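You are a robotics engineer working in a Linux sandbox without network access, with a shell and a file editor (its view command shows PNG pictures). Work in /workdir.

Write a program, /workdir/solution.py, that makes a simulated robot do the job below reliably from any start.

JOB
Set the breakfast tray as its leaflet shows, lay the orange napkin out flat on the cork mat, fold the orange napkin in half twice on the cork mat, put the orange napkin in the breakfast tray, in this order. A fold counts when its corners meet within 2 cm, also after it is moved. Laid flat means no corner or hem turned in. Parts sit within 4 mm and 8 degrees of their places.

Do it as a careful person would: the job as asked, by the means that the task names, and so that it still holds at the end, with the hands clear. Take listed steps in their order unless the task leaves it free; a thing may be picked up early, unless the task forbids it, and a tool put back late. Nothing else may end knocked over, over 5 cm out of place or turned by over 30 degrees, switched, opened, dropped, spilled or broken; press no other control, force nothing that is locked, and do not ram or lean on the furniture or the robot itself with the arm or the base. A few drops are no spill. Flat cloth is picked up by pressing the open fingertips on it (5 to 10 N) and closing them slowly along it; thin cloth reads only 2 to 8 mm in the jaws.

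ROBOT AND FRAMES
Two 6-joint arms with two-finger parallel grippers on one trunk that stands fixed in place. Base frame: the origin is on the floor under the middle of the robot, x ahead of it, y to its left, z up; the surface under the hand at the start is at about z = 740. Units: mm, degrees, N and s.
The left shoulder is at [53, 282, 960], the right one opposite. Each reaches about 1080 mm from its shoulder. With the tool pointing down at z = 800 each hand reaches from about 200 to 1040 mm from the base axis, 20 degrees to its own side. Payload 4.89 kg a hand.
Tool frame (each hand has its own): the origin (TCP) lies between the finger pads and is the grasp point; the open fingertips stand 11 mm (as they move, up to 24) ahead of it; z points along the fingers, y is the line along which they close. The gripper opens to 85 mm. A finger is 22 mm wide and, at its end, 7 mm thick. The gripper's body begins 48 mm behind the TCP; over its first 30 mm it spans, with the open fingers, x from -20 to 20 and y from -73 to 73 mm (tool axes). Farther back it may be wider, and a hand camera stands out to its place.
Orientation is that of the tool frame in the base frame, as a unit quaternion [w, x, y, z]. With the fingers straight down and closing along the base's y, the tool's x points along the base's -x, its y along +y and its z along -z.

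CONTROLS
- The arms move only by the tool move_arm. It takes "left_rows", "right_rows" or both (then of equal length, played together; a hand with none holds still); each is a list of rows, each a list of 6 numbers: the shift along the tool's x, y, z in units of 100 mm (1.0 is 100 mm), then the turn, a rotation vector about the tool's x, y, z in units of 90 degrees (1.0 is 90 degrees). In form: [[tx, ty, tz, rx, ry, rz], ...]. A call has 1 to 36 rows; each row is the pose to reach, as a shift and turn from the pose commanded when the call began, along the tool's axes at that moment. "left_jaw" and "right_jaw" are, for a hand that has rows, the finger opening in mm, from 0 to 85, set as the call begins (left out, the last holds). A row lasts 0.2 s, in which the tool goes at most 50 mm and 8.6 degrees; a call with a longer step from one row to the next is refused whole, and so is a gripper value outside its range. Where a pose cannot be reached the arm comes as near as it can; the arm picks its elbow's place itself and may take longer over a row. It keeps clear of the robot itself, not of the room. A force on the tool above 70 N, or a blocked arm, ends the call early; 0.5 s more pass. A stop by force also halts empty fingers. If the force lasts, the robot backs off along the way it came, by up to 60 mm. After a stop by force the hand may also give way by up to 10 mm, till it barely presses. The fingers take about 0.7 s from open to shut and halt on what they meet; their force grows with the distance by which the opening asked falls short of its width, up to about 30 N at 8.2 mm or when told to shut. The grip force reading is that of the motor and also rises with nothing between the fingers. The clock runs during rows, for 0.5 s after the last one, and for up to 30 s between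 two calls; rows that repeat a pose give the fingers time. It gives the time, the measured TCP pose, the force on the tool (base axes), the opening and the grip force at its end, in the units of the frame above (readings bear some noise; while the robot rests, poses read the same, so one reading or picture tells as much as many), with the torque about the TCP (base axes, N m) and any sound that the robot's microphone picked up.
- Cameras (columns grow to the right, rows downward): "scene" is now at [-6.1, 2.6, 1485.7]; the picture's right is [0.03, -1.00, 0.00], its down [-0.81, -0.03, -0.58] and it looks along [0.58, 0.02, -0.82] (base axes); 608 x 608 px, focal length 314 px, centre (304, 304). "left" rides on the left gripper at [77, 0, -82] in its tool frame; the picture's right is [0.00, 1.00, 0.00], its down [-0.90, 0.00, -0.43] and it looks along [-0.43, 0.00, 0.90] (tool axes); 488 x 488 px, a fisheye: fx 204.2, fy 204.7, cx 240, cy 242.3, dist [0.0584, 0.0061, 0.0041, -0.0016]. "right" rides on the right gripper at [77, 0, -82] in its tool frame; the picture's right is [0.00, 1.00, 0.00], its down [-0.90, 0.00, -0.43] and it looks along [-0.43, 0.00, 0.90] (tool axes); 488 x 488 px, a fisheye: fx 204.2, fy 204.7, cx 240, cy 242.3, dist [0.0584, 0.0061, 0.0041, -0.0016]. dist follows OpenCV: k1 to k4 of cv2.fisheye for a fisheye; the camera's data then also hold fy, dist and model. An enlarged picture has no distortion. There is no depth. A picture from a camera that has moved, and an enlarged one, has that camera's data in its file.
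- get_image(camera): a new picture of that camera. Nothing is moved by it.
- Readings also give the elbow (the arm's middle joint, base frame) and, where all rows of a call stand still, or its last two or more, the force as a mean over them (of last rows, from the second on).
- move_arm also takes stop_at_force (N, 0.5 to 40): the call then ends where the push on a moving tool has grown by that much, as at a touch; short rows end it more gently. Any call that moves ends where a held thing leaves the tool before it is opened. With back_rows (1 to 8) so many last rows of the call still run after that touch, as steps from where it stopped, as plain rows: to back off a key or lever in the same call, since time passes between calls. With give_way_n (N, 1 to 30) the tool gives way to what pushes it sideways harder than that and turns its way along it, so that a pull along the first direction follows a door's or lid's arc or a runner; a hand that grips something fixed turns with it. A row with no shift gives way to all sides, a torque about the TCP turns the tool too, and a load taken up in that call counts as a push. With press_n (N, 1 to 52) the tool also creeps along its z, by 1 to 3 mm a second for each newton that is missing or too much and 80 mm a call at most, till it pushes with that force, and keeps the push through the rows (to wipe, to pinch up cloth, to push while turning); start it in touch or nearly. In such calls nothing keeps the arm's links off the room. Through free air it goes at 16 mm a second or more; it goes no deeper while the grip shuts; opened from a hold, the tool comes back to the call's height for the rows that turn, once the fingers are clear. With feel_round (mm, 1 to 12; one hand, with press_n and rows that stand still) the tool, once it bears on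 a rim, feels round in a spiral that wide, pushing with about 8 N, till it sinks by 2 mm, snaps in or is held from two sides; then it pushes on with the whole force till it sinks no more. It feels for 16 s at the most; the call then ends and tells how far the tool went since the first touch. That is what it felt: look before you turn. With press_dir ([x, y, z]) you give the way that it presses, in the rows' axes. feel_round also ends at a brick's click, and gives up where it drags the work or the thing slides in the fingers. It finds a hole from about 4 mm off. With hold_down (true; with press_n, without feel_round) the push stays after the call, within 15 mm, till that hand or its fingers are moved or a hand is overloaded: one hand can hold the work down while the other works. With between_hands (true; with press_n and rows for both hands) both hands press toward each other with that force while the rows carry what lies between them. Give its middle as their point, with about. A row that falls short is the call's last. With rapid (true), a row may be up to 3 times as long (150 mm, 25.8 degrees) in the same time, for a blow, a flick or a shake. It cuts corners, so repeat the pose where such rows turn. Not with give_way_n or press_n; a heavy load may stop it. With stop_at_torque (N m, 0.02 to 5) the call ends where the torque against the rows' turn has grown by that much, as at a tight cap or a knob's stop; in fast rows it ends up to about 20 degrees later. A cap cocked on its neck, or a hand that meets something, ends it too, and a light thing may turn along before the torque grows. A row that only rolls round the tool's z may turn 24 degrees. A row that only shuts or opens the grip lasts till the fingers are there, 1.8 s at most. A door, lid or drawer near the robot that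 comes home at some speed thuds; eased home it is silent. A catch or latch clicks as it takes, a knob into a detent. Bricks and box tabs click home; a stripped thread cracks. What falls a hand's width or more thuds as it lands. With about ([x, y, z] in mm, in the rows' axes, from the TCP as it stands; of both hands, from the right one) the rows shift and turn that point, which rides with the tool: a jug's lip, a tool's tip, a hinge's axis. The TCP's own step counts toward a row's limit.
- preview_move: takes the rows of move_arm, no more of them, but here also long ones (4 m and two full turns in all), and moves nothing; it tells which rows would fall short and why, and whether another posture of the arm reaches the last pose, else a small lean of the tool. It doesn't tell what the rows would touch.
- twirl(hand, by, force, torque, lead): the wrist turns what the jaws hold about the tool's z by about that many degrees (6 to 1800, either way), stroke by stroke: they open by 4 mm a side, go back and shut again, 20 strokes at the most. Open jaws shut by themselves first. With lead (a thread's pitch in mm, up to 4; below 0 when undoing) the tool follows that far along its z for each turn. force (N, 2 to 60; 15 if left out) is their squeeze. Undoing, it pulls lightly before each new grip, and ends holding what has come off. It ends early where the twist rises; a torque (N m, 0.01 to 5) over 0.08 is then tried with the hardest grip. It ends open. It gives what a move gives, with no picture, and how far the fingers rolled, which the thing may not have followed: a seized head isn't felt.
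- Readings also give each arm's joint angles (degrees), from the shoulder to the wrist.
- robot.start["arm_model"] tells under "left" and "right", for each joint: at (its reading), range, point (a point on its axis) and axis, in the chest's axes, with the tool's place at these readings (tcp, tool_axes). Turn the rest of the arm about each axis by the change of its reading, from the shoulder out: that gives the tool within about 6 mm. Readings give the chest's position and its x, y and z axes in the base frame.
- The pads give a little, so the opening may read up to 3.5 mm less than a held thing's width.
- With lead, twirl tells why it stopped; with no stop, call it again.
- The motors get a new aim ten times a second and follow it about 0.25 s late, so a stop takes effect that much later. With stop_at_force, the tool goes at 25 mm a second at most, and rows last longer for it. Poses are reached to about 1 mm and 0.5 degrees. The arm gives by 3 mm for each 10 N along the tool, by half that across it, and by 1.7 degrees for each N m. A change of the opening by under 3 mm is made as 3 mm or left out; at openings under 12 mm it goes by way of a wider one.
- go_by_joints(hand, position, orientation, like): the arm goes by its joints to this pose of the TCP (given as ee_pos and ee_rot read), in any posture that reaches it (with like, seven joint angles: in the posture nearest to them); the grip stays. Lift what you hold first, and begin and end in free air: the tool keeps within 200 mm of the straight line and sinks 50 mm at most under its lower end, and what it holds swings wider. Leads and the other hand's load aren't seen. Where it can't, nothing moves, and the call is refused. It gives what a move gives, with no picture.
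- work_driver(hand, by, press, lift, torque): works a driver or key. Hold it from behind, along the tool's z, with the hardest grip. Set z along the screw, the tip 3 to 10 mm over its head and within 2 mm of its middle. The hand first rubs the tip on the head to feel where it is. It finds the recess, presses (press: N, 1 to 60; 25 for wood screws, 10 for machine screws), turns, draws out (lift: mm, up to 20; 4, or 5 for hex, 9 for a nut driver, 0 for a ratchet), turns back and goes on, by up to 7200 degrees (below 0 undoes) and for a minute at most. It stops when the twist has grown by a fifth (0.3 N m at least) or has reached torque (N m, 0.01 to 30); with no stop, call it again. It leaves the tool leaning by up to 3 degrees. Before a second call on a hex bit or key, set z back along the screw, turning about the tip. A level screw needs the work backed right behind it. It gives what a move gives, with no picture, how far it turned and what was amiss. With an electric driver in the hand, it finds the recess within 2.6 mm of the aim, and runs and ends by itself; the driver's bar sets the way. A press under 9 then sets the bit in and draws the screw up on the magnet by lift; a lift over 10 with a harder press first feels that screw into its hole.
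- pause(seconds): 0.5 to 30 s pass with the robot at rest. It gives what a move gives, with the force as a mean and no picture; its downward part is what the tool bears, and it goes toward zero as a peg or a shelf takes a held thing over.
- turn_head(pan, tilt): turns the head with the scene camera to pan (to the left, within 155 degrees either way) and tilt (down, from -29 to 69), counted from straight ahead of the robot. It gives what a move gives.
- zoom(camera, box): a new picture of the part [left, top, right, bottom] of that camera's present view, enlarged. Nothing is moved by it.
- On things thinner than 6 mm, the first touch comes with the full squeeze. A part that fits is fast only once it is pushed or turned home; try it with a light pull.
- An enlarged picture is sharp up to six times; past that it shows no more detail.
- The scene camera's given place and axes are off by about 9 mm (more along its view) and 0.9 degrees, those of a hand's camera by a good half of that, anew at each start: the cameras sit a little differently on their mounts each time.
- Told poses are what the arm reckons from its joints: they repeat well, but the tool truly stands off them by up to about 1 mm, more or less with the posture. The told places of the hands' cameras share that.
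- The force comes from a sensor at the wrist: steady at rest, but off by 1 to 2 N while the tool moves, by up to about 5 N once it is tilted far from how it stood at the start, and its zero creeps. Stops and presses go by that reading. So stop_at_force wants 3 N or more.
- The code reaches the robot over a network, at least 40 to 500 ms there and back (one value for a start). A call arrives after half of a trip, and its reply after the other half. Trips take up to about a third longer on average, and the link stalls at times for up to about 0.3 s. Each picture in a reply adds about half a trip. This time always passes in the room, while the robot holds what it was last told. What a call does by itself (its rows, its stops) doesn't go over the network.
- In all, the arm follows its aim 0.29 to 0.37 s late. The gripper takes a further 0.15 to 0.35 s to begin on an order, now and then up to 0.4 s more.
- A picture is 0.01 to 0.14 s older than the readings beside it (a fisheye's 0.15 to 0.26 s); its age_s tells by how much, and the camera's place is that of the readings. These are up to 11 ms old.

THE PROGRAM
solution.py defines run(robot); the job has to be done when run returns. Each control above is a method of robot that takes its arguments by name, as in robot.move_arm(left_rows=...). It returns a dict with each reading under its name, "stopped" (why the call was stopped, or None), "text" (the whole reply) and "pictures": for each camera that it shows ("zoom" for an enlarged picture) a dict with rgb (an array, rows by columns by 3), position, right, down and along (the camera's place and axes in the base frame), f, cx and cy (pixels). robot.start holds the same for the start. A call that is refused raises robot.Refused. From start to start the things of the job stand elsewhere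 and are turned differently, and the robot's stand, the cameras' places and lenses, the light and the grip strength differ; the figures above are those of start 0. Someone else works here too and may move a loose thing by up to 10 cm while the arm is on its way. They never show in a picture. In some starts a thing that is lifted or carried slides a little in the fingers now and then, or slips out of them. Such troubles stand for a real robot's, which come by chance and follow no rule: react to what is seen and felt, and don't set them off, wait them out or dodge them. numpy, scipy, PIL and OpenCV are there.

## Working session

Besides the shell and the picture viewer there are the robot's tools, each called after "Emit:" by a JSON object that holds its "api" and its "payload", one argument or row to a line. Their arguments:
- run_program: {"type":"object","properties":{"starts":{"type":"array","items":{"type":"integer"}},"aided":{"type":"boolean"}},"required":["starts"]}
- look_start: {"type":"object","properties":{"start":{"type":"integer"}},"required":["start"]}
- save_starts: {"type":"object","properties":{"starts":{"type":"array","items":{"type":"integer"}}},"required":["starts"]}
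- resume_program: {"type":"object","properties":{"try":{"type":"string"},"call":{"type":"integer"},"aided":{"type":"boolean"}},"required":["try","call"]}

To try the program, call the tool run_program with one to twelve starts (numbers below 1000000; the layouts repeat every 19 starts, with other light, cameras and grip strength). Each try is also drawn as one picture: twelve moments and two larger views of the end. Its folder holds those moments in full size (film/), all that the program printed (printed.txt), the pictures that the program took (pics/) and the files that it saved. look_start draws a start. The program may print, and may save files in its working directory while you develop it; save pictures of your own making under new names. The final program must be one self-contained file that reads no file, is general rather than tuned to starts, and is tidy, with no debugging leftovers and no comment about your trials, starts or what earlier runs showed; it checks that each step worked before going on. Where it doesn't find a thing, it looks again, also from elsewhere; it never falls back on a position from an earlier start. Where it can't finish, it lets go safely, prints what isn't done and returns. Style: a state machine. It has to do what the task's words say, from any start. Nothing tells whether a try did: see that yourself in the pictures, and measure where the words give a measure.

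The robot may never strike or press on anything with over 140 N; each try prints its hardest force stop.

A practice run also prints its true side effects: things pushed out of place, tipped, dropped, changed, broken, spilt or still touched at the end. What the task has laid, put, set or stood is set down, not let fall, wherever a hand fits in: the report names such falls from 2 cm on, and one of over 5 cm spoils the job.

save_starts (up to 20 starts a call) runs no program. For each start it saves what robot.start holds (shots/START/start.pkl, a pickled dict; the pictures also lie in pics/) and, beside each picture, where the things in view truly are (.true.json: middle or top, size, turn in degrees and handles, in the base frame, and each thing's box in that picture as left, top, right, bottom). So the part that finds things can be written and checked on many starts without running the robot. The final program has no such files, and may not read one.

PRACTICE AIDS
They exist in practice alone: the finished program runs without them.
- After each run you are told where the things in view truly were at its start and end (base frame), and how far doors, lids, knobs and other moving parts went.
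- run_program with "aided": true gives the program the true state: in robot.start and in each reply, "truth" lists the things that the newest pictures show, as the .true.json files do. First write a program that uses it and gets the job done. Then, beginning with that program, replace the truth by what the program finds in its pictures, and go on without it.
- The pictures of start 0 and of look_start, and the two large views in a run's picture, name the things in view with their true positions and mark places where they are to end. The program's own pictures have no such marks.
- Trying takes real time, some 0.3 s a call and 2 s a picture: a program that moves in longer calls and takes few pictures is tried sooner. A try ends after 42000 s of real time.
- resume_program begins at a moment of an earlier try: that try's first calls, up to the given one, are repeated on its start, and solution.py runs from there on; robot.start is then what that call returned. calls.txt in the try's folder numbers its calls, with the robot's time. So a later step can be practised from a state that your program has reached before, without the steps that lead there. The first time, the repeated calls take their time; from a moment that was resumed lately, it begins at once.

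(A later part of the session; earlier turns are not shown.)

```bash
cd /workdir/dev && cat p1_base.py p5_body.py
```

```text
"""Sets the breakfast tray, then spreads, folds and serves the napkin.

Lengths are in mm, angles in degrees, and places in the robot's base frame.
"""
import itertools
from collections import Counter, namedtuple

import cv2
import numpy as np
from scipy.optimize import least_squares
from scipy.spatial.transform import Rotation

UP = np.array([0.0, 0.0, 1.0])
SIDE = {"left": 1, "right": -1}
OTHER = {"left": "right", "right": "left"}

TABLE_Z = 740.0
MAT_SIZE = (380.0, 380.0, 3.0)
TRAY_SIZE = (240.0, 330.0, 24.0)
MAT_Z = TABLE_Z + MAT_SIZE[2]
TRAY_FLOOR_Z = TABLE_Z + 6.0
TRAY_RIM_Z = TABLE_Z + TRAY_SIZE[2]

Pose = namedtuple("Pose", "p R")
# tip: where the fingertips are; slant: how far the fingers point to the left of the heading `yaw`.
Hold = namedtuple("Hold", "tip yaw slant", defaults=(0.0,))


# ---------------------------------------------------------------- geometry

def vec(*values):
    return np.array(values, float)


def norm(v):
    return np.linalg.norm(v, axis=-1)


def unit(v):
    return v / np.maximum(norm(v), 1e-9)[..., None]


def at_height(p, z):
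    return vec(p[0], p[1], z)


def level(v):
    return at_height(v, 0.0)


def heading(angle):
    a = np.radians(angle)
    return np.stack([np.cos(a), np.sin(a), np.zeros_like(a)], -1)


def bearing(v):
    return np.degrees(np.arctan2(v[..., 1], v[..., 0]))


def wrap(angle, period=360.0):
    return (angle + period / 2) % period - period / 2


def spin(axis, angle):
    return Rotation.from_rotvec(unit(axis) * np.radians(angle)).as_matrix()


def tool_down(yaw, tilt=0.0):
    """Fingers down, or tilted toward the heading `yaw`; they close across it, with the camera behind."""
    return Rotation.from_euler("ZY", (yaw, 180.0 - tilt), degrees=True).as_matrix()


def circle(centre, radius, count=24):
    return centre + radius * heading(np.arange(count) * 360.0 / count)


class Slab:
    """A box that lies on the table; `ahead` and `left` are its own axes."""

    def __init__(self, size, x, y, yaw):
        self.size, self.place, self.yaw = size, vec(x, y, yaw), yaw
        self.centre = vec(x, y, TABLE_Z)
        self.ahead, self.left = heading(yaw), heading(yaw + 90.0)

    def point(self, ahead, left, z=TABLE_Z):
        return at_height(self.centre + ahead * self.ahead + left * self.left, z)

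    def local(self, points):
        return (points - self.centre) @ np.column_stack([self.ahead, self.left])

    def outside_by(self, points):
        return (np.abs(self.local(points)) - vec(*self.size[:2]) / 2).max(-1)

    def vertices(self):
        a, b, h = self.size
        return np.array([self.point(i * a / 2, j * b / 2, TABLE_Z + k * h)
                         for i in (-1, 1) for j in (-1, 1) for k in (0, 1)])


# ----------------------------------------------------------------- cameras

class View:
    """A picture with its camera; `error` (shift, turn) corrects the camera's told place."""

    def __init__(self, picture, error=(0.0,) * 6):
        self.picture, self.rgb = picture, picture["rgb"]
        told = np.column_stack([picture["right"], picture["down"], picture["along"]])
        self.position = picture["position"] + told @ error[:3]
        self.axes = told @ Rotation.from_rotvec(np.radians(error[3:])).as_matrix()
        self.focal = vec(picture["f"], picture.get("fy", picture["f"]))
        self.middle = vec(picture["cx"], picture["cy"])
        self.dist = picture.get("dist")

    def _bent(self, angle):
        return angle * np.polyval(np.r_[self.dist[::-1], 1.0], angle ** 2)

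    def project(self, points):
        q = (points - self.position) @ self.axes
        if self.dist is None:
            return self.middle + self.focal * q[..., :2] / np.maximum(q[..., 2:], 1.0)
        angle = np.arctan2(norm(q[..., :2]), q[..., 2])
        return self.middle + self.focal * unit(q[..., :2]) * self._bent(angle)[..., None]

    def slopes(self, pixels):
        q = (pixels - self.middle) / self.focal
        if self.dist is None:
            return q
        angles = np.linspace(0.0, 1.5, 300)
        return unit(q) * np.tan(np.interp(norm(q), self._bent(angles), angles))[..., None]

    def on_plane(self, pixels, z):
        rays = self.slopes(pixels) @ self.axes[:, :2].T + self.axes[:, 2]
        return self.position + rays * ((z - self.position[2]) / rays[..., 2:])

    def pixels_per_mm(self, z):
        """The scale, in the picture's middle, of things at this height."""
        return self.focal[0] * self.axes[2, 2] / (z - self.position[2])

    def holds(self, pixels, margin=2):
        return np.all((pixels >= margin) & (pixels < len(self.rgb) - margin), -1)

    def shows(self, points, margin=2):
        return self.holds(self.project(points), margin)

    def sample(self, image, points):
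        return sample(image, self.project(points))

    def zoom_box(self, points):
        """The square of this view whose enlargement frames the points most tightly."""
        size = len(self.rgb)
        wanted = self.slopes(np.clip(self.project(points), 1, size - 1))
        centres = np.arange(8, size, 6)
        x, y, half = (g.ravel() for g in np.meshgrid(centres, centres, np.arange(20, size // 2, 5)))
        fits = (np.minimum(x, y) >= half) & (np.maximum(x, y) + half <= size)
        boxes = np.column_stack([x - half, y - half, x + half, y + half])[fits]
        corners = self.slopes(boxes[:, [[0, 1], [2, 1], [0, 3], [2, 3]]])
        low, high = corners.min(1), corners.max(1)
        centre, span = (low + high) / 2, (high - low).max(1) / 2
        needed = np.maximum(wanted.max(0) - centre, centre - wanted.min(0)).max(1)
        return boxes[np.argmin(span + 20 * np.maximum(needed - span, 0))].tolist()


def sample(image, pixels):
    grid = np.float32(pixels if pixels.ndim == 3 else pixels[None])
    values = cv2.remap(image, grid[..., 0], grid[..., 1], cv2.INTER_LINEAR)
    return values if pixels.ndim == 3 else values[0]


class Plan:
    """A square grid on a level plane, to look at a picture from straight above."""

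    def __init__(self, centre, half, step=1.0):
        self.origin, self.step = centre - vec(half, half, 0), step
        cells = np.arange(int(2 * half / step) + 1)
        self.points = self.point(np.stack(np.meshgrid(cells, cells), -1))

    def point(self, cells):
        return self.origin + self.step * (np.asarray(cells, float) @ np.eye(2, 3))


# ------------------------------------------------------------------- robot

ROW_SECONDS = 0.2
ROW_TURN = 8.0
CALL_ROWS = 36
TRAVEL_SPEED = 230.0
JOINT_RANGE = vec((-165, 165), (-90, 107), (16, 152), (-60, 268), (25, 155), (-170, 170))


def shoulder(hand):
    return vec(60.0, 420.0 * SIDE[hand], 960.0)


def tip_length(opening):
    """How far the fingertips stand ahead of the TCP."""
    return np.sqrt(57.15 ** 2 - (opening / 2 - 5.8) ** 2) - 32.8


def joint_angles(hand, pose):
    """The arm's angles for a pose with the elbow up, or None beyond its reach."""
    upper, fore, offset, knuckle, tool = 425.0, 392.0, 134.0, 100.0, 242.0
    x, z = pose.R[:, 0], pose.R[:, 2]
    wrist = pose.p - tool * z - shoulder(hand)
    if norm(wrist[:2]) < offset + 5:
        return None
    swing = bearing(wrist) + SIDE[hand] * np.degrees(np.arcsin(offset / norm(wrist[:2])))
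    out, hinge = heading(swing), heading(swing + 90.0)
    link = unit(np.cross(z, hinge))
    joint = wrist - knuckle * link
    bend = ((joint @ out) ** 2 + joint[2] ** 2 - upper ** 2 - fore ** 2) / (2 * upper * fore)
    if abs(bend) > 1:
        return None
    elbow = np.arccos(bend)
    lift = np.arctan2(joint @ out, joint[2]) - np.arctan2(fore * np.sin(elbow), upper + fore * bend)
    pitch = lift + elbow + np.arctan2(link[2], link @ out)
    roll = SIDE[hand] * np.arctan2(np.cross(link, x) @ z, -link @ x)
    return np.r_[-SIDE[hand] * swing, np.degrees([lift, elbow, pitch, np.arccos(z @ hinge), roll])]


def reaches(hand, pose):
    angles = joint_angles(hand, pose)
    return angles is not None and bool(np.all((angles > JOINT_RANGE[:, 0]) & (angles < JOINT_RANGE[:, 1])))


def within_reach(hand, pose):
    """The pose, shifted toward a comfortable distance from the shoulder as far as needed."""
    easy = at_height(shoulder(hand) + 550 * unit(level(pose.p - shoulder(hand))), pose.p[2])
    shifted = (Pose(pose.p + share * (easy - pose.p), pose.R) for share in np.linspace(0, 1, 60))
    return next((option for option in shifted if reaches(hand, option)), pose)


def strain(hand, tip):
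    """How far a place for the fingertips lies outside the hand's easy reach."""
    arm = tip + 250 * UP - shoulder(hand)
    return max(0.0, norm(arm) - 860, 340 - norm(level(arm)))


def leaning(hand, hold, opening=0.0, level_tips=False):
    """The most upright pose that brings the fingertips to `hold`."""
    outward = bearing(hold.tip - shoulder(hand))
    yaw = np.clip(hold.yaw, *(outward + 10 * SIDE[hand] + vec(-158, 158)))
    if level_tips:
        outward += wrap(yaw - outward, 180.0)
    wanted = spin(heading(yaw), hold.slant) @ tool_down(yaw)
    turns = (spin(heading(outward - 90), lean) @ wanted for lean in sorted(range(-34, 76, 2), key=abs))
    poses = [Pose(hold.tip - tip_length(opening) * R[:, 2], R) for R in turns]
    return next((pose for pose in poses if reaches(hand, pose)), None) or within_reach(hand, poses[37])


def between(a, b, share):
    turn = Rotation.from_matrix(a.R.T @ b.R).as_rotvec()
    return Pose(a.p + share * (b.p - a.p), a.R @ Rotation.from_rotvec(share * turn).as_matrix())


def turn_between(a, b):
    return np.degrees(Rotation.from_matrix(a.R.T @ b.R).magnitude())


def yaw_of(pose):
    return bearing(pose.R[:, 1]) - 90.0


class Body:
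    """The robot's arms and cameras, in base-frame poses."""

    def __init__(self, robot):
        self.robot, self.readings = robot, robot.start
        self.errors = {camera: np.zeros(6) for camera in ("scene", *SIDE)}
        self.full_views = {}

    def pose(self, hand):
        w, x, y, z = self.readings[hand + "_ee_rot"]
        return Pose(vec(*self.readings[hand + "_ee_pos"]), Rotation.from_quat([x, y, z, w]).as_matrix())

    def opening(self, hand):
        return self.readings[hand + "_opening"]

    def force(self, hand):
        return vec(*self.readings[hand + "_ft_force"])

    def fingertips(self, hand):
        pose = self.pose(hand)
        return pose.p + tip_length(self.opening(hand)) * pose.R[:, 2]

    def shifted(self, hand, shift):
        pose = self.pose(hand)
        return Pose(pose.p + shift, pose.R)

    def raised(self, hand, z):
        return within_reach(hand, self.shifted(hand, max(z - self.pose(hand).p[2], 0) * UP))

    def _call(self, rows, jaws, **options):
        for hand in rows:
            options[hand + "_rows"] = np.asarray(rows[hand]).tolist()
            if jaws is not None:
                options[hand + "_jaw"] = float(jaws)
        self.readings = self.robot.move_arm(**options)
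        return self.readings["stopped"] is None

    def nudge(self, shifts, rows=1, jaws=None, **options):
        """Shifts hands by {hand: vector} from where they were last told to be."""
        ends = {hand: np.r_[shift @ self.pose(hand).R / 100, 0, 0, 0] for hand, shift in shifts.items()}
        return self._call({hand: np.linspace(0, end, rows + 1)[1:] for hand, end in ends.items()}, jaws, **options)

    def stay(self, hands, rows=1, jaws=None, **options):
        return self.nudge(dict.fromkeys(hands, np.zeros(3)), rows, jaws, **options)

    def move(self, paths, speed=TRAVEL_SPEED, jaws=None, settle=0, **options):
        """Takes hands through {hand: [poses]} in step with each other; tells whether they arrived."""
        steps = [{hand: self.pose(hand) for hand in paths}]
        for k in range(max(map(len, paths.values()))):
            legs = {hand: (steps[-1][hand], path[min(k, len(path) - 1)]) for hand, path in paths.items()}
            count = max(max(norm(b.p - a.p) / (speed * ROW_SECONDS), turn_between(a, b) / ROW_TURN)
                        for a, b in legs.values())
            steps += [{hand: between(*leg, share) for hand, leg in legs.items()}
                      for share in np.linspace(0, 1, int(count) + 2)[1:]]
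        steps = steps[1:] + steps[-1:] * settle
        while steps:
            rows = {hand: self._rows(hand, [step[hand] for step in steps[:CALL_ROWS]]) for hand in paths}
            count = min(map(len, rows.values()))
            if not self._call({hand: rows[hand][:count] for hand in paths}, jaws, **options):
                return False
            if any(norm(self.pose(hand).p - aim.p) > 12 for hand, aim in steps[count - 1].items()):
                return False
            steps, jaws = steps[count - 1:] if count < len(steps) else [], None
        return True

    def _rows(self, hand, poses):
        """The poses as rows, up to where their turn nears half a revolution."""
        now = self.pose(hand)
        rows = (np.r_[(pose.p - now.p) @ now.R / 100, Rotation.from_matrix(now.R.T @ pose.R).as_rotvec() * 2 / np.pi]
                for pose in poses)
        return list(itertools.takewhile(lambda row: norm(row[3:]) < 1.9, rows))

    def route(self, hand, goal, height):
        """A way to `goal` that stays above `height` and turns the wrist through its middle."""
        start = self.raised(hand, height)
        over = within_reach(hand, Pose(at_height(goal.p, max(height, goal.p[2])), goal.R))
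        middle = (start.p + over.p) / 2
        outward = bearing(middle - shoulder(hand)) + 12 * SIDE[hand]
        yaws = [wrap(yaw_of(pose) - outward) for pose in (start, over)]
        halfway = (Pose(middle, tool_down(outward + np.mean(yaws))) if abs(yaws[0] - yaws[1]) > 150
                   else between(start, over, 0.5))
        return [start, within_reach(hand, halfway), over, goal]

    def travel(self, goals, height, **options):
        return self.move({hand: self.route(hand, goal, height) for hand, goal in goals.items()}, **options)

    def turn_head(self, pan, tilt):
        self.readings = self.robot.turn_head(pan=float(pan), tilt=float(tilt))
        self.full_views.pop("scene", None)

    def look(self, camera):
        picture = self.robot.get_image(camera=camera)["pictures"][camera]
        self.full_views[camera] = picture, self.pose(camera) if camera in SIDE else None
        return View(picture, self.errors[camera])

    def zoom(self, camera, points):
        """An enlarged view that frames the points."""
        if camera not in self.full_views:
            self.look(camera)
        picture, then = self.full_views[camera]
        if then is not None:
            now = self.pose(camera)
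            points = then.p + (points - now.p) @ now.R @ then.R.T
        box = View(picture, self.errors[camera]).zoom_box(points)
        return View(self.robot.zoom(camera=camera, box=box)["pictures"]["zoom"], self.errors[camera])


def camera_over(hand, point, yaw):
    """The pose, at the point's height, that puts the hand's camera straight above the point."""
    return within_reach(hand, Pose(point + 77.0 * heading(yaw), tool_down(yaw)))
```

```bash
cd /workdir/dev && cat p4_cloth.py p7_napkin.py
```

```text
# ------------------------------------------------------------------ napkin

NAPKIN_SIDE = 292.0

# inward: the bearing that halves the corner's angle; index: its place on the outline.
Corner = namedtuple("Corner", "tip inward angle index", defaults=(180.0, 0))


class Cloth:
    """The napkin's outline on the mat's level, as points 1 mm apart that run anticlockwise."""

    def __init__(self, outline):
        closed = np.vstack([outline, outline[:1]])
        if cv2.contourArea(np.float32(outline[:, :2]), oriented=True) < 0:
            closed = closed[::-1]
        along = np.r_[0, np.cumsum(norm(np.diff(closed, axis=0)))]
        self.outline = np.column_stack([np.interp(np.arange(along[-1]), along, c) for c in closed.T])
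        flat = np.float32(self.outline[:, :2])
        moments = cv2.moments(flat)
        self.area = moments["m00"]
        self.centre = vec(moments["m10"] / self.area, moments["m01"] / self.area, outline[0, 2])

    def stretch(self, index, first, last):
        return self.outline[(index + np.linspace(first, last, abs(last - first) + 1).astype(int)) % len(self.outline)]

    def bends(self, span=24):
        """The inner angle at each point of the outline."""
        before, after = (np.roll(self.outline, k, axis=0) - self.outline for k in (span, -span))
        return (bearing(before) - bearing(after)) % 360

    def corner(self, index):
        tip = self.outline[index]
        sides = [unit(self.stretch(index, 22 * k, 40 * k).mean(0) - self.stretch(index, 4 * k, 22 * k).mean(0))
                 for k in (-1, 1)]
        inward = unit(np.cross(UP, sides[1] - sides[0]))
        near = self.stretch(index, -10, 10)
        tip = tip + inward * ((near - tip) @ inward).min()
        return Corner(tip, bearing(inward), abs(wrap(bearing(sides[0]) - bearing(sides[1]))), index)

    def corners(self, widest=125):
        bends = self.bends()
        sharpest = np.min([np.roll(bends, k) for k in range(-18, 19)], axis=0)
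        return [self.corner(index) for index in np.flatnonzero((bends == sharpest) & (bends < widest))]

    def farthest_corner(self, direction):
        """The corner that stands out most that way; sharp ones count as farther."""
        return self.corner(int(np.argmax(self.outline @ direction - 0.4 * np.maximum(self.bends(), 95))))

    def along_from(self, corner, distance):
        """The point of the outline that far on from a corner."""
        index = (corner.index + int(distance)) % len(self.outline)
        first, *_, last = near = self.stretch(index, -25, 25)
        return Corner(near[10:-10].mean(0), bearing(last - first) + 90, self.bends(32)[index], index)

    def sides_by_hem(self, facing, depth):
        """Both sides' points at a depth from a whole, straight hem that faces roughly that way; or None."""
        turns = facing + np.arange(-60, 61)
        reach = heading(turns) @ self.outline.T
        depths = reach.max(1, keepdims=True) - reach
        best = np.argmax(np.maximum(14 - depths, 0).sum(1))
        hem = depths[best][depths[best] < 14]
        near = depths[best] - np.median(hem) < depth
        ends = [self.along_from(self.corner(index), 0) for index in np.flatnonzero(near != np.roll(near, 1))]
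        if len(hem) < 0.65 * NAPKIN_SIDE or len(ends) != 2:
            return None
        square = all(abs(wrap(end.inward - turns[best] - 90, 180.0)) < 22 for end in ends)
        return ends if square and -32 < norm(ends[0].tip - ends[1].tip) - NAPKIN_SIDE < 22 else None

    def frame(self):
        """The corners, in turn, where the straight parts of a four-sided outline would meet."""
        yaw = cv2.minAreaRect(np.float32(self.outline[:, :2]))[2]
        marks = sorted(int(np.argmax(self.outline @ heading(yaw + turn))) for turn in (45, 135, 225, 315))
        lines = []
        for mark, length in zip(marks, np.diff(marks, append=marks[0] + len(self.outline))):
            side = self.stretch(mark, int(0.12 * length), int(0.88 * length) + 2)
            dx, dy, x, y = cv2.fitLine(np.float32(side[:, :2]), cv2.DIST_L1, 0, 0.01, 0.01).ravel()
            lines.append(vec(-dy, dx, dy * x - dx * y))
        crossings = np.cross(np.roll(lines, 1, axis=0), lines)
        return np.array([at_height(p / (p[2] or 1e-9), self.centre[2]) for p in crossings])

    def gap_to(self, point):
        return norm(self.outline - point).min()

    def measures(self, short, long, bluntness):
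        """Whether the outline is a rectangle with sides in these ranges and no corner cut off by more."""
        frame = self.frame()
        lengths = np.sort(norm(frame - np.roll(frame, 1, axis=0)))
        return (short[0] < lengths[0] and lengths[1] < short[1] and long[0] < lengths[2] and lengths[3] < long[1]
                and abs(norm(frame[0] - frame[2]) - norm(frame[1] - frame[3])) < 20
                and max(map(self.gap_to, frame)) < bluntness
                and self.area > 0.96 * cv2.contourArea(np.float32(frame[:, :2])))

    def middles(self):
        """The middles of the four sides, in turn."""
        def middle(first, last):
            nearby = self.outline[np.argsort(norm(self.outline - (first + last) / 2))[:40]].mean(0)
            inward = bearing(last - first) + 90
            return Corner((first + last) / 2 + (nearby - first) @ heading(inward) * heading(inward), inward)

        frame = self.frame()
        return list(map(middle, frame, np.roll(frame, -1, axis=0)))

    def side_facing(self, direction):
        return max(self.middles(), key=lambda middle: middle.tip @ direction)

    def corner_facing(self, direction):
        return max(self.frame(), key=lambda corner: corner @ direction)


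def find_cloth(view, around, half):
    """The largest orange patch within `half` of a place, or None."""
    plan = Plan(around, half, half / 500)
    mask = view.sample(255 * Colours(view.rgb).mask(-5, 24.5, 0.28), plan.points) > 127
    mask = cv2.morphologyEx(np.uint8(mask), cv2.MORPH_CLOSE, disc(2))
    found = outlines(cv2.morphologyEx(mask, cv2.MORPH_OPEN, disc(2)))
    if not found or cv2.contourArea(found[0]) * plan.step ** 2 < 400:
        return None
    return Cloth(plan.point(found[0][::4, 0]))


PINCH_OPENING = 52.0
PINCH_FORCE = 7.0

# depth: how far inside the cloth's outline the middle of the open fingers comes down.
# sweep: the inner finger stays put while the outer one sweeps all layers into the jaws.
Pinch = namedtuple("Pinch", "opening depth sweep")
ON_TOP = Pinch(42.0, 0.0, False)
ALL_LAYERS = Pinch(44.0, 17.0, True)

RIDGE = 16.0
EDGE_INSET = 8.0
CORNER_CLEARANCE = 65.0
LOWER_HALF_EXTRA = 13.0
JUT = 46.0
TABLE_FRONT = -230.0


def beside(edge, inset=EDGE_INSET):
    """The place, just inside an edge, for a pinch that closes along that edge."""
    return Corner(edge.tip + inset * heading(edge.inward), edge.inward + 90)


def turned_to(yaw, closing):
    """The hand's heading nearest to `yaw` at which its fingers close along the bearing `closing`."""
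    return yaw + wrap(closing - 90.0 - yaw, 180.0)


def poised(hand, hold, opening, height):
    """The pose that has both fingertips at the same height above a hold."""
    down = leaning(hand, hold, opening, level_tips=True)
    return within_reach(hand, Pose(down.p + 11 * abs(down.R[2, 0]) * UP - height * down.R[:, 2], down.R))


class ClothHandling(TraySetting):
    """The moves by which the hands watch, pinch, carry and lay the napkin."""

    def __init__(self, body):
        super().__init__(body)
        self.holds = {}

    def effort(self, tips):
        """How awkward it is to have the fingertips at {hand: place}."""
        cost = sum(strain(hand, tip) ** 2 / 50 + 0.01 * norm(tip - shoulder(hand)) for hand, tip in tips.items())
        if len(tips) == 2:
            outward = bearing(sum(unit(tip - shoulder(hand)) for hand, tip in tips.items()))
            cost += 4 * (wrap(bearing(tips["left"] - tips["right"]) - outward - 90) / 45) ** 8
        return cost

    def share_out(self, items, place=lambda item: item):
        """Gives one or two items to the hands that reach their places best."""
        options = [dict(zip(hands, items)) for hands in itertools.permutations(SIDE, len(items))]
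        return min(options, key=lambda option: self.effort({hand: place(option[hand]) for hand in option}))

    def best_hand(self, *places):
        return min((hand for hand in SIDE if hand not in self.holds),
                   key=lambda hand: sum(self.effort({hand: place}) for place in places))

    def approach(self, goals, jaws):
        """Brings hands to their goals, once an idle hand is out of their way."""
        idle = {hand: self.parking(hand) for hand in SIDE if hand not in goals and hand not in self.holds}
        return (self.body.travel({**idle, **goals}, HOVER_Z, jaws=jaws, settle=2)
                or all(self.body.travel(group, HOVER_Z, settle=2) for group in (idle, goals) if group))

    def watch(self, around, half):
        """The napkin as a free hand sees it from above, or None."""
        hand = self.best_hand(around)
        eye = around + sum(60 * unit(around - hold.tip) for hold in self.holds.values())
        self.approach({hand: camera_over(hand, at_height(eye, TABLE_Z + 1.2 * half), bearing(eye - shoulder(hand)))}, 85)
        return find_cloth(self.body.zoom(hand, circle(around, half)), around, 1.3 * half)

    def surface(self, point):
        return at_height(point, MAT_Z if self.mat.outside_by(point) < 0
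                         else TRAY_FLOOR_Z if self.tray.outside_by(point) < 0 else TABLE_Z)

    def pinch(self, corners, kind=ON_TOP):
        """Pinches the cloth at {hand: corner}; tells whether every hand has got it."""
        body, opening = self.body, kind.opening
        sweep = kind.sweep * opening / 2

        def hold(hand, further=0.0):
            corner = corners[hand]
            easy = bearing(corner.tip - shoulder(hand))
            partner = {**self.holds, **corners}.get(OTHER[hand])
            if partner and (len(corners) == 2 or norm(partner.tip - corner.tip) < 180):
                easy += 0.7 * wrap(bearing(partner.tip - corner.tip) - easy)
            tip = self.surface(corner.tip + (kind.depth + further) * heading(corner.inward))
            return Hold(tip, turned_to(easy, corner.inward))

        def pose(hand, height):
            place, turn = poised(hand, hold(hand), opening, height)
            outer_finger_down = spin(heading(corners[hand].inward - 90), 1.5 * kind.sweep)
            return Pose(place, outer_finger_down @ turn)

        if not (self.approach({hand: pose(hand, 45) for hand in corners}, opening)
                and body.move({hand: [pose(hand, 5)] for hand in corners}, speed=120)):
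            return False
        body.stay(corners, 3, press_n=PINCH_FORCE)
        step = {hand: sweep / 3 * heading(corner.inward) for hand, corner in corners.items()}
        for share in (2 / 3, 1 / 3) if kind.sweep else (1 / 3,):
            body.nudge(step, 3, share * opening, press_n=PINCH_FORCE)
        body.nudge(step, 3, 0)
        self.holds.update({hand: hold(hand, sweep) for hand in corners})
        return self.gripping()

    def gripping(self):
        return all(self.body.opening(hand) > 0.4 for hand in self.holds)

    def carry(self, stages, speed=200.0):
        """Takes the holding hands through [{hand: hold}]; tells whether they still have the cloth."""
        paths = {hand: [] for hand in self.holds}
        for stage in stages:
            count = 1 + int(max(max(norm(stage[hand].tip - hold.tip) / (speed * ROW_SECONDS),
                                    abs(stage[hand].yaw - hold.yaw) / ROW_TURN) for hand, hold in self.holds.items()))
            for hand, hold in self.holds.items():
                steps = zip(*(np.linspace(now, then, count + 1) for now, then in zip(hold, stage[hand])))
                paths[hand] += [leaning(hand, Hold(*step)) for step in steps][1:]
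            self.holds = dict(stage)
        return self.body.move(paths, speed=245) and self.gripping()

    def lifted(self, height):
        return {hand: hold._replace(tip=at_height(hold.tip, MAT_Z + height)) for hand, hold in self.holds.items()}

    def release(self, hands=SIDE):
        """Lowers the hands that still carry cloth, opens them, and lifts them off."""
        body = self.body
        hands = [hand for hand in hands if self.holds.pop(hand, None)]
        drops = {hand: MAT_Z + 50 - body.pose(hand).p[2] for hand in hands if body.opening(hand) > 0.4}
        if any(drop < -10 for drop in drops.values()):
            body.move({hand: [within_reach(hand, body.shifted(hand, drop * UP))] for hand, drop in drops.items()}, 150)
        if hands:
            body.stay(hands, 2, jaws=PINCH_OPENING)
            body.move({hand: [body.raised(hand, HOVER_Z - 50)] for hand in hands}, speed=100)

    def abreast(self, middle, way, width):
        """The places of the holding hands on either side of `middle`, across the bearing `way`."""
        if len(self.holds) == 1:
            return dict.fromkeys(self.holds, middle)
        return self.share_out([middle + side * width / 2 * heading(way + 90.0) for side in (-1, 1)])

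    def lay_effort(self, tail, way, width, length, drag):
        ends = self.abreast(tail + length * heading(way), way, width)
        starts = {hand: tip + (length + 15) * UP - (length + drag) * heading(way) for hand, tip in ends.items()}
        local = self.mat.local(np.array([*ends.values(), *starts.values()]))
        astray = np.maximum(np.maximum((-195, -185) - local, local - (210, 400)), 0)
        return self.effort(ends) + self.effort(starts) / 2 + np.sum(astray ** 2) / 10

    def plan_lay(self, width, length, drag, worker, turns):
        """Where to leave the cloth's tail for the worker hand, and which way to draw it."""
        def cost(option):
            tail, way = option
            ends = self.abreast(tail + length * heading(way), way, width)
            tails = tail + np.outer((-30, 110), heading(way))
            widest = self.mat.local(tail + 0.5 * length * heading(way))
            return (self.lay_effort(tail, way, width, length, drag)
                    + 3 * self.effort({**ends, worker: (tail + ends.get(worker, tail)) / 2})
                    + 0.05 * norm(tail - self.mat.centre)
                    + 5 * np.maximum(self.mat.outside_by(tails), 0).sum() + np.sum(np.minimum(widest + 50, 0) ** 2) / 5)

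        spots = itertools.product(range(-120, 151, 30), repeat=2)
        return min(((self.mat.point(*spot, MAT_Z), self.mat.yaw + turn)
                    for spot in spots for turn in turns), key=cost)

    def tauten(self):
        """Draws the hands apart till they feel the cloth between them; tells how much width that gained."""
        apart = unit(self.holds["left"].tip - self.holds["right"].tip)

        def wider(by):
            return {hand: hold._replace(tip=hold.tip + by / 2 * SIDE[hand] * apart) for hand, hold in self.holds.items()}

        def span():
            return (self.body.fingertips("left") - self.body.fingertips("right")) @ apart

        before = span()
        self.body.move({hand: [leaning(hand, hold)] for hand, hold in wider(130).items()}, speed=10, stop_at_force=3.5)
        gain = span() - before - 5
        self.holds = wider(gain)
        return gain

    def lay(self, tail, way, width, length, drag, slack=False, flap=0.0):
        """Lets the held cloth hang free, then draws it along `way` while lowering it.

        A flap that hangs in front of the hands is kept off the table till the end.
        """
        def stages(*path):
            return [{hand: self.holds[hand]._replace(tip=tail + ahead * heading(way) + width / 2 * side + height * UP,
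                                                     yaw=yaws[hand])
                     for hand, side in sides.items()} for ahead, height in path]

        head = tail + length * heading(way)
        sides = {hand: unit(tip - head) for hand, tip in self.abreast(head, way, width).items()}
        if len(sides) == 1:
            yaws = {hand: turned_to(bearing(head - shoulder(hand)), way) for hand in sides}
        else:
            turn = wrap(bearing(sides["left"]) - bearing(self.holds["left"].tip - self.holds["right"].tip))
            yaws = {hand: hold.yaw + turn for hand, hold in self.holds.items()}
        hanging, touching = (-drag, length + 20), (20 - drag / 2, length - 25)
        if not (self.carry([self.lifted(0.7 * length)]) and self.carry(stages(hanging) * 5)):
            return False
        if slack:
            width += self.tauten()
        return (self.carry(stages(hanging, touching, (length - drag / 2, 25 + flap)), 130)
                and self.carry(stages((length - 15, 15 + flap), (length, 6), (length, 6)), 80))


class NapkinSpreading(ClothHandling):
    """States that lay the napkin out flat on the mat. They pinch clear of its corners, which would stay creased."""

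    def __init__(self, body):
        super().__init__(body)
        self.cloth = self.expected = self.tail = self.worker = self.length = None

    def find_napkin(self):
        tries = self.attempt("find the napkin", 8)
        self.release()
        cloth = self.watch(self.mat.point(0, (260, 0, -300, 400)[tries % 4], MAT_Z), 300)
        if cloth is None:
            return self.find_napkin
        self.expected = cloth.centre
        return self.inspect_napkin

    def near_sides(self):
        return self.cloth.sides_by_hem(self.mat.yaw + 180, CORNER_CLEARANCE)

    def inspect_napkin(self):
        self.attempt("lay the napkin out flat", 30)
        self.release()
        self.cloth = cloth = self.watch(self.expected, 250)
        if cloth is None:
            return self.find_napkin
        self.expected, moved = cloth.centre, norm(cloth.centre - self.expected)
        if moved > 80:
            return self.inspect_napkin
        whole = (NAPKIN_SIDE - 12, NAPKIN_SIDE + 12)
        if cloth.measures(whole, whole, 9):
            return self.fold_once if self.mat.outside_by(cloth.outline).max() < -3 else self.slide_back
        return self.take_sides if self.near_sides() else self.take_heap

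    def take_heap(self):
        self.length = 0.9 * NAPKIN_SIDE
        hand = self.best_hand(self.cloth.centre)
        middle = Corner(self.cloth.centre, bearing(self.cloth.centre - shoulder(hand)) + 90)
        return self.draw_out if self.pinch({hand: middle}) else self.inspect_napkin

    def draw_out(self):
        """Hangs the napkin from one hand and lays it out long; a corner ends up as its tail."""
        (holder,), (self.worker,) = self.holds, set(SIDE) - set(self.holds)
        tail, way = self.plan_lay(0, self.length, 100, self.worker, range(0, 360, 15))
        self.expected = tail + 0.55 * self.length * heading(way)
        self.cloth = self.lay(tail, way, 0, self.length, 100) and self.watch(tail + 100 * heading(way), 200)
        if not self.cloth:
            return self.inspect_napkin
        self.tail = self.cloth.farthest_corner(-heading(way))
        if norm(self.tail.tip - self.holds[holder].tip) < NAPKIN_SIDE:
            self.release()
            self.worker = self.best_hand(self.tail.tip, self.mat.point(0, 300))
        return self.take_edge

    def take_edge(self):
        """Pinches the straighter of the two edges that meet at the tail."""
        self.attempt("get hold of an edge of the napkin", 20)
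        self.length = 1.18 * NAPKIN_SIDE
        edges = [self.cloth.along_from(self.tail, way * CORNER_CLEARANCE) for way in (-1, 1)]
        edge, other = sorted(edges, key=lambda edge: abs(edge.angle - 180) - norm(edge.tip - self.tail.tip)
                             - 0.1 * edge.tip @ self.mat.ahead + 50 * (abs(self.mat.outside_by(edge.tip)) < 30))
        if not self.pinch({self.worker: beside(edge, 13)}):
            return self.inspect_napkin
        if (edge.tip - other.tip) @ self.mat.ahead > 0:
            self.worker = OTHER[self.worker]
        return self.lay_across if len(self.holds) == 2 else self.draw_out

    def lay_across(self):
        """Stretches the napkin between both hands, and lays it down with its tail toward the robot."""
        width, length = norm(level(self.holds["left"].tip - self.holds["right"].tip)) - 20, 0.8 * NAPKIN_SIDE
        tail, way = self.plan_lay(width, length, 70, self.worker, range(-45, 46, 15))
        self.expected = tail + length / 2 * heading(way)
        if not self.lay(tail, way, width, length, 70, slack=True):
            return self.inspect_napkin
        self.release([self.worker])
        self.cloth = self.watch(self.expected, 230)
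        if not self.cloth or self.near_sides():
            return self.inspect_napkin
        self.tail = self.cloth.farthest_corner(-heading(way - 25 * SIDE[self.worker]))
        return self.take_next_edge

    def take_next_edge(self):
        """Moves the free hand on to the edge on its own side of the tail."""
        if self.attempt("work along the napkin's edges", 24) % 5 == 4:
            return self.inspect_napkin
        hand, self.worker = self.worker, OTHER[self.worker]
        edge = self.cloth.along_from(self.tail, -SIDE[hand] * CORNER_CLEARANCE)
        return self.lay_across if self.pinch({hand: beside(edge, 10)}) else self.inspect_napkin

    def take_sides(self):
        grips = self.share_out([beside(edge) for edge in self.near_sides()], lambda grip: grip.tip)
        return self.spread if self.pinch(grips) else self.inspect_napkin

    def spread(self):
        """Lays the napkin toward the robot, so that the flap in front of the hands unfolds over the table's edge."""
        length = NAPKIN_SIDE - CORNER_CLEARANCE - RIDGE
        width = norm(self.holds["left"].tip - self.holds["right"].tip) - 8
        tail = self.mat.point(TABLE_FRONT - 25 + length, 0, MAT_Z)
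        self.expected = self.mat.point(-80, 0, MAT_Z)
        if not self.lay(tail, self.mat.yaw + 180, width, length, 90, slack=True, flap=40):
            return self.inspect_napkin
        self.release(self.share_out([self.mat.point(100, 0, MAT_Z)]))
        self.cloth = self.watch(self.expected, 220)
        if not self.cloth or self.mat.local(self.cloth.outline)[:, 0].max() < TABLE_FRONT + 0.55 * NAPKIN_SIDE:
            return self.draw_out
        self.release()
        return self.slide_back

    def slide_back(self):
        """Presses on the napkin near its far hem, and slides it to the middle of the mat."""
        body = self.body
        hem = self.cloth.side_facing(self.mat.ahead)
        start, end = hem.tip - 40 * self.mat.ahead, self.mat.point(NAPKIN_SIDE / 2 - 40, 0, MAT_Z)
        hand = self.best_hand(start, end)
        hold = Hold(start, self.mat.yaw)
        last = poised(hand, hold._replace(tip=end), 85, 3)
        first = Pose(last.p + start - end, last.R)
        if self.approach({hand: Pose(first.p + 40 * UP, first.R)}, 85) and body.move({hand: [first]}, 120):
            body.stay([hand], 2, press_n=4)
            body.nudge({hand: end - start}, 16, press_n=4)
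            body.nudge({hand: 30 * UP}, 2)
        self.expected = self.mat.point(0, 0, MAT_Z)
        return self.inspect_napkin


class NapkinServing(NapkinSpreading):
    """States that fold the napkin and put it in the tray."""

    def __init__(self, body):
        super().__init__(body)
        self.across = self.along = None

    def plan_strip(self, width):
        """How to lay the first fold so that one pair of its corners juts over the tray's rim."""
        half = NAPKIN_SIDE / 2

        def laying(option):
            corner, across, along = option
            return corner + half * along, bearing(across), width, half - RIDGE, 70

        def cost(option):
            corner, across, along = option
            ends = [{"right": hem, "left": hem + half * across} for hem in (corner, corner + 1.2 * NAPKIN_SIDE * along)]
            square = Slab((half, half, 0), *(corner + half * (1.5 * along + 0.5 * across))[:2], bearing(along))
            return (self.lay_effort(*laying(option)) + sum(map(self.effort, ends))
                    + 100 * max(self.mat.outside_by(square.vertices()).max() + 15, 0))

        ways = [heading(self.tray.yaw + turn) for turn in (45, 135)]
        best = min(((self.tray.point(ahead, TRAY_SIZE[1] / 2 - JUT, MAT_Z), *pair)
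                    for ahead in range(-70, 71, 10) for pair in (ways, ways[::-1])), key=cost)
        _, self.across, self.along = best
        return laying(best)

    def fold_once(self):
        """Pinches up both ends of the fold line, and lays the two hanging halves down on each other."""
        middles, half = [beside(middle) for middle in self.cloth.middles()], NAPKIN_SIDE / 2
        edges = min((self.share_out(line, lambda edge: edge.tip) for line in (middles[0::2], middles[1::2])),
                    key=lambda edges: self.effort({hand: edge.tip for hand, edge in edges.items()}))
        line = edges["left"].tip - edges["right"].tip
        laying = self.plan_strip(norm(line))
        self.expected = laying[0] + half / 2 * self.across
        ends = self.share_out([self.expected + side * half * self.along for side in (-1, 1)])
        leading = bearing(line) + bearing(self.across) - bearing(ends["left"] - ends["right"])
        if self.pinch({hand: Corner(edge.tip - LOWER_HALF_EXTRA / 2 * heading(leading), leading)
                       for hand, edge in edges.items()}):
            self.lay(*laying)
        self.release()
        self.cloth = self.watch(self.expected, 220)
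        folded = self.cloth and self.cloth.measures((half - 11, half + 14), (NAPKIN_SIDE - 12, NAPKIN_SIDE + 20), 14)
        return self.take_corners if folded else self.inspect_napkin

    def take_corners(self):
        """Slips a finger under the corners that jut over the rim, and grips them flat."""
        body, outward = self.body, -unit(self.along + self.across)
        near = self.watch(at_height(self.cloth.corner_facing(outward), TRAY_RIM_Z + 4), 110)
        if near is None:
            return self.inspect_napkin
        hold = Hold(near.farthest_corner(outward).tip + 18 * self.along + 14 * self.across,
                    bearing(self.across), 45 * np.cross(self.across, self.along)[2])
        above, *way_in = (leaning("right", hold._replace(tip=hold.tip - back * self.along + up * UP))
                          for back, up in ((24, 40), (24, 0), (0, 0)))
        if not (self.approach({"right": above}, 36) and body.move({"right": way_in}, 60)):
            return self.inspect_napkin
        body.stay(["right"], jaws=0)
        self.holds["right"] = hold
        return self.fold_twice if self.gripping() else self.inspect_napkin

    def fold_twice(self):
        """Takes the same end's fold too, and turns that end over, corners onto corners."""
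        along, across = self.along, self.across
        first = self.holds["right"].tip
        end = first - 18 * along + (NAPKIN_SIDE / 2 - 30) * across
        if not self.pinch({"left": Corner(end, bearing(along))}, ALL_LAYERS):
            return self.inspect_napkin
        last = self.cloth.corner_facing(along - across) - 18 * along + 14 * across

        def stage(hold, share, height):
            shift = last - first - 2 * ((hold.tip - first) @ along) * along
            return Hold(at_height(hold.tip + share * shift, MAT_Z + height), hold.yaw, hold.slant * (1 - 1.4 * share))

        arc = [{hand: stage(hold, *step) for hand, hold in self.holds.items()}
               for step in ((0.05, 45), (0.35, 95), (0.6, 100), (0.8, 60), (0.95, 25), (1, 8), (1, 8))]
        self.carry(arc, 100)
        self.release()
        self.expected = last + NAPKIN_SIDE / 5 * (across - along)
        self.cloth = self.watch(self.expected, 160)
        return self.serve if self.is_square() else self.inspect_napkin

    def is_square(self):
        side = (NAPKIN_SIDE / 2 - 12, NAPKIN_SIDE / 2 + 14)
        return self.cloth is not None and self.cloth.measures(side, side, 16)

    def serve(self):
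        """Draws the folded napkin by its last fold, low over the rim and into the tray."""
        self.attempt("put the napkin in the tray", 6)
        edge = self.cloth.side_facing(-self.along)
        if self.pinch({"right": edge}, ALL_LAYERS):
            start, yaw, _ = self.holds["right"]
            final_yaw = yaw + wrap(self.tray.yaw + 90 - edge.inward)
            stages = [{"right": Hold(self.tray.point(0, left, MAT_Z + height), final_yaw)}
                      for left, height in ((180, 55), (60, 45), (-5, 12))
                      if left < max(self.tray.local(start)[1] - 50, 0)]
            if self.carry([self.lifted(30)], 100) and self.carry(stages, 80):
                self.along = self.tray.left
            self.expected = at_height(self.body.pose("right").p + 35 * self.along, TRAY_FLOOR_Z)
        self.release()
        return self.check_served

    def check_served(self):
        self.cloth = self.watch(self.expected, 160)
        if not self.is_square():
            return self.inspect_napkin
        return self.serve if self.tray.outside_by(self.cloth.outline).max() > 0 else None
```

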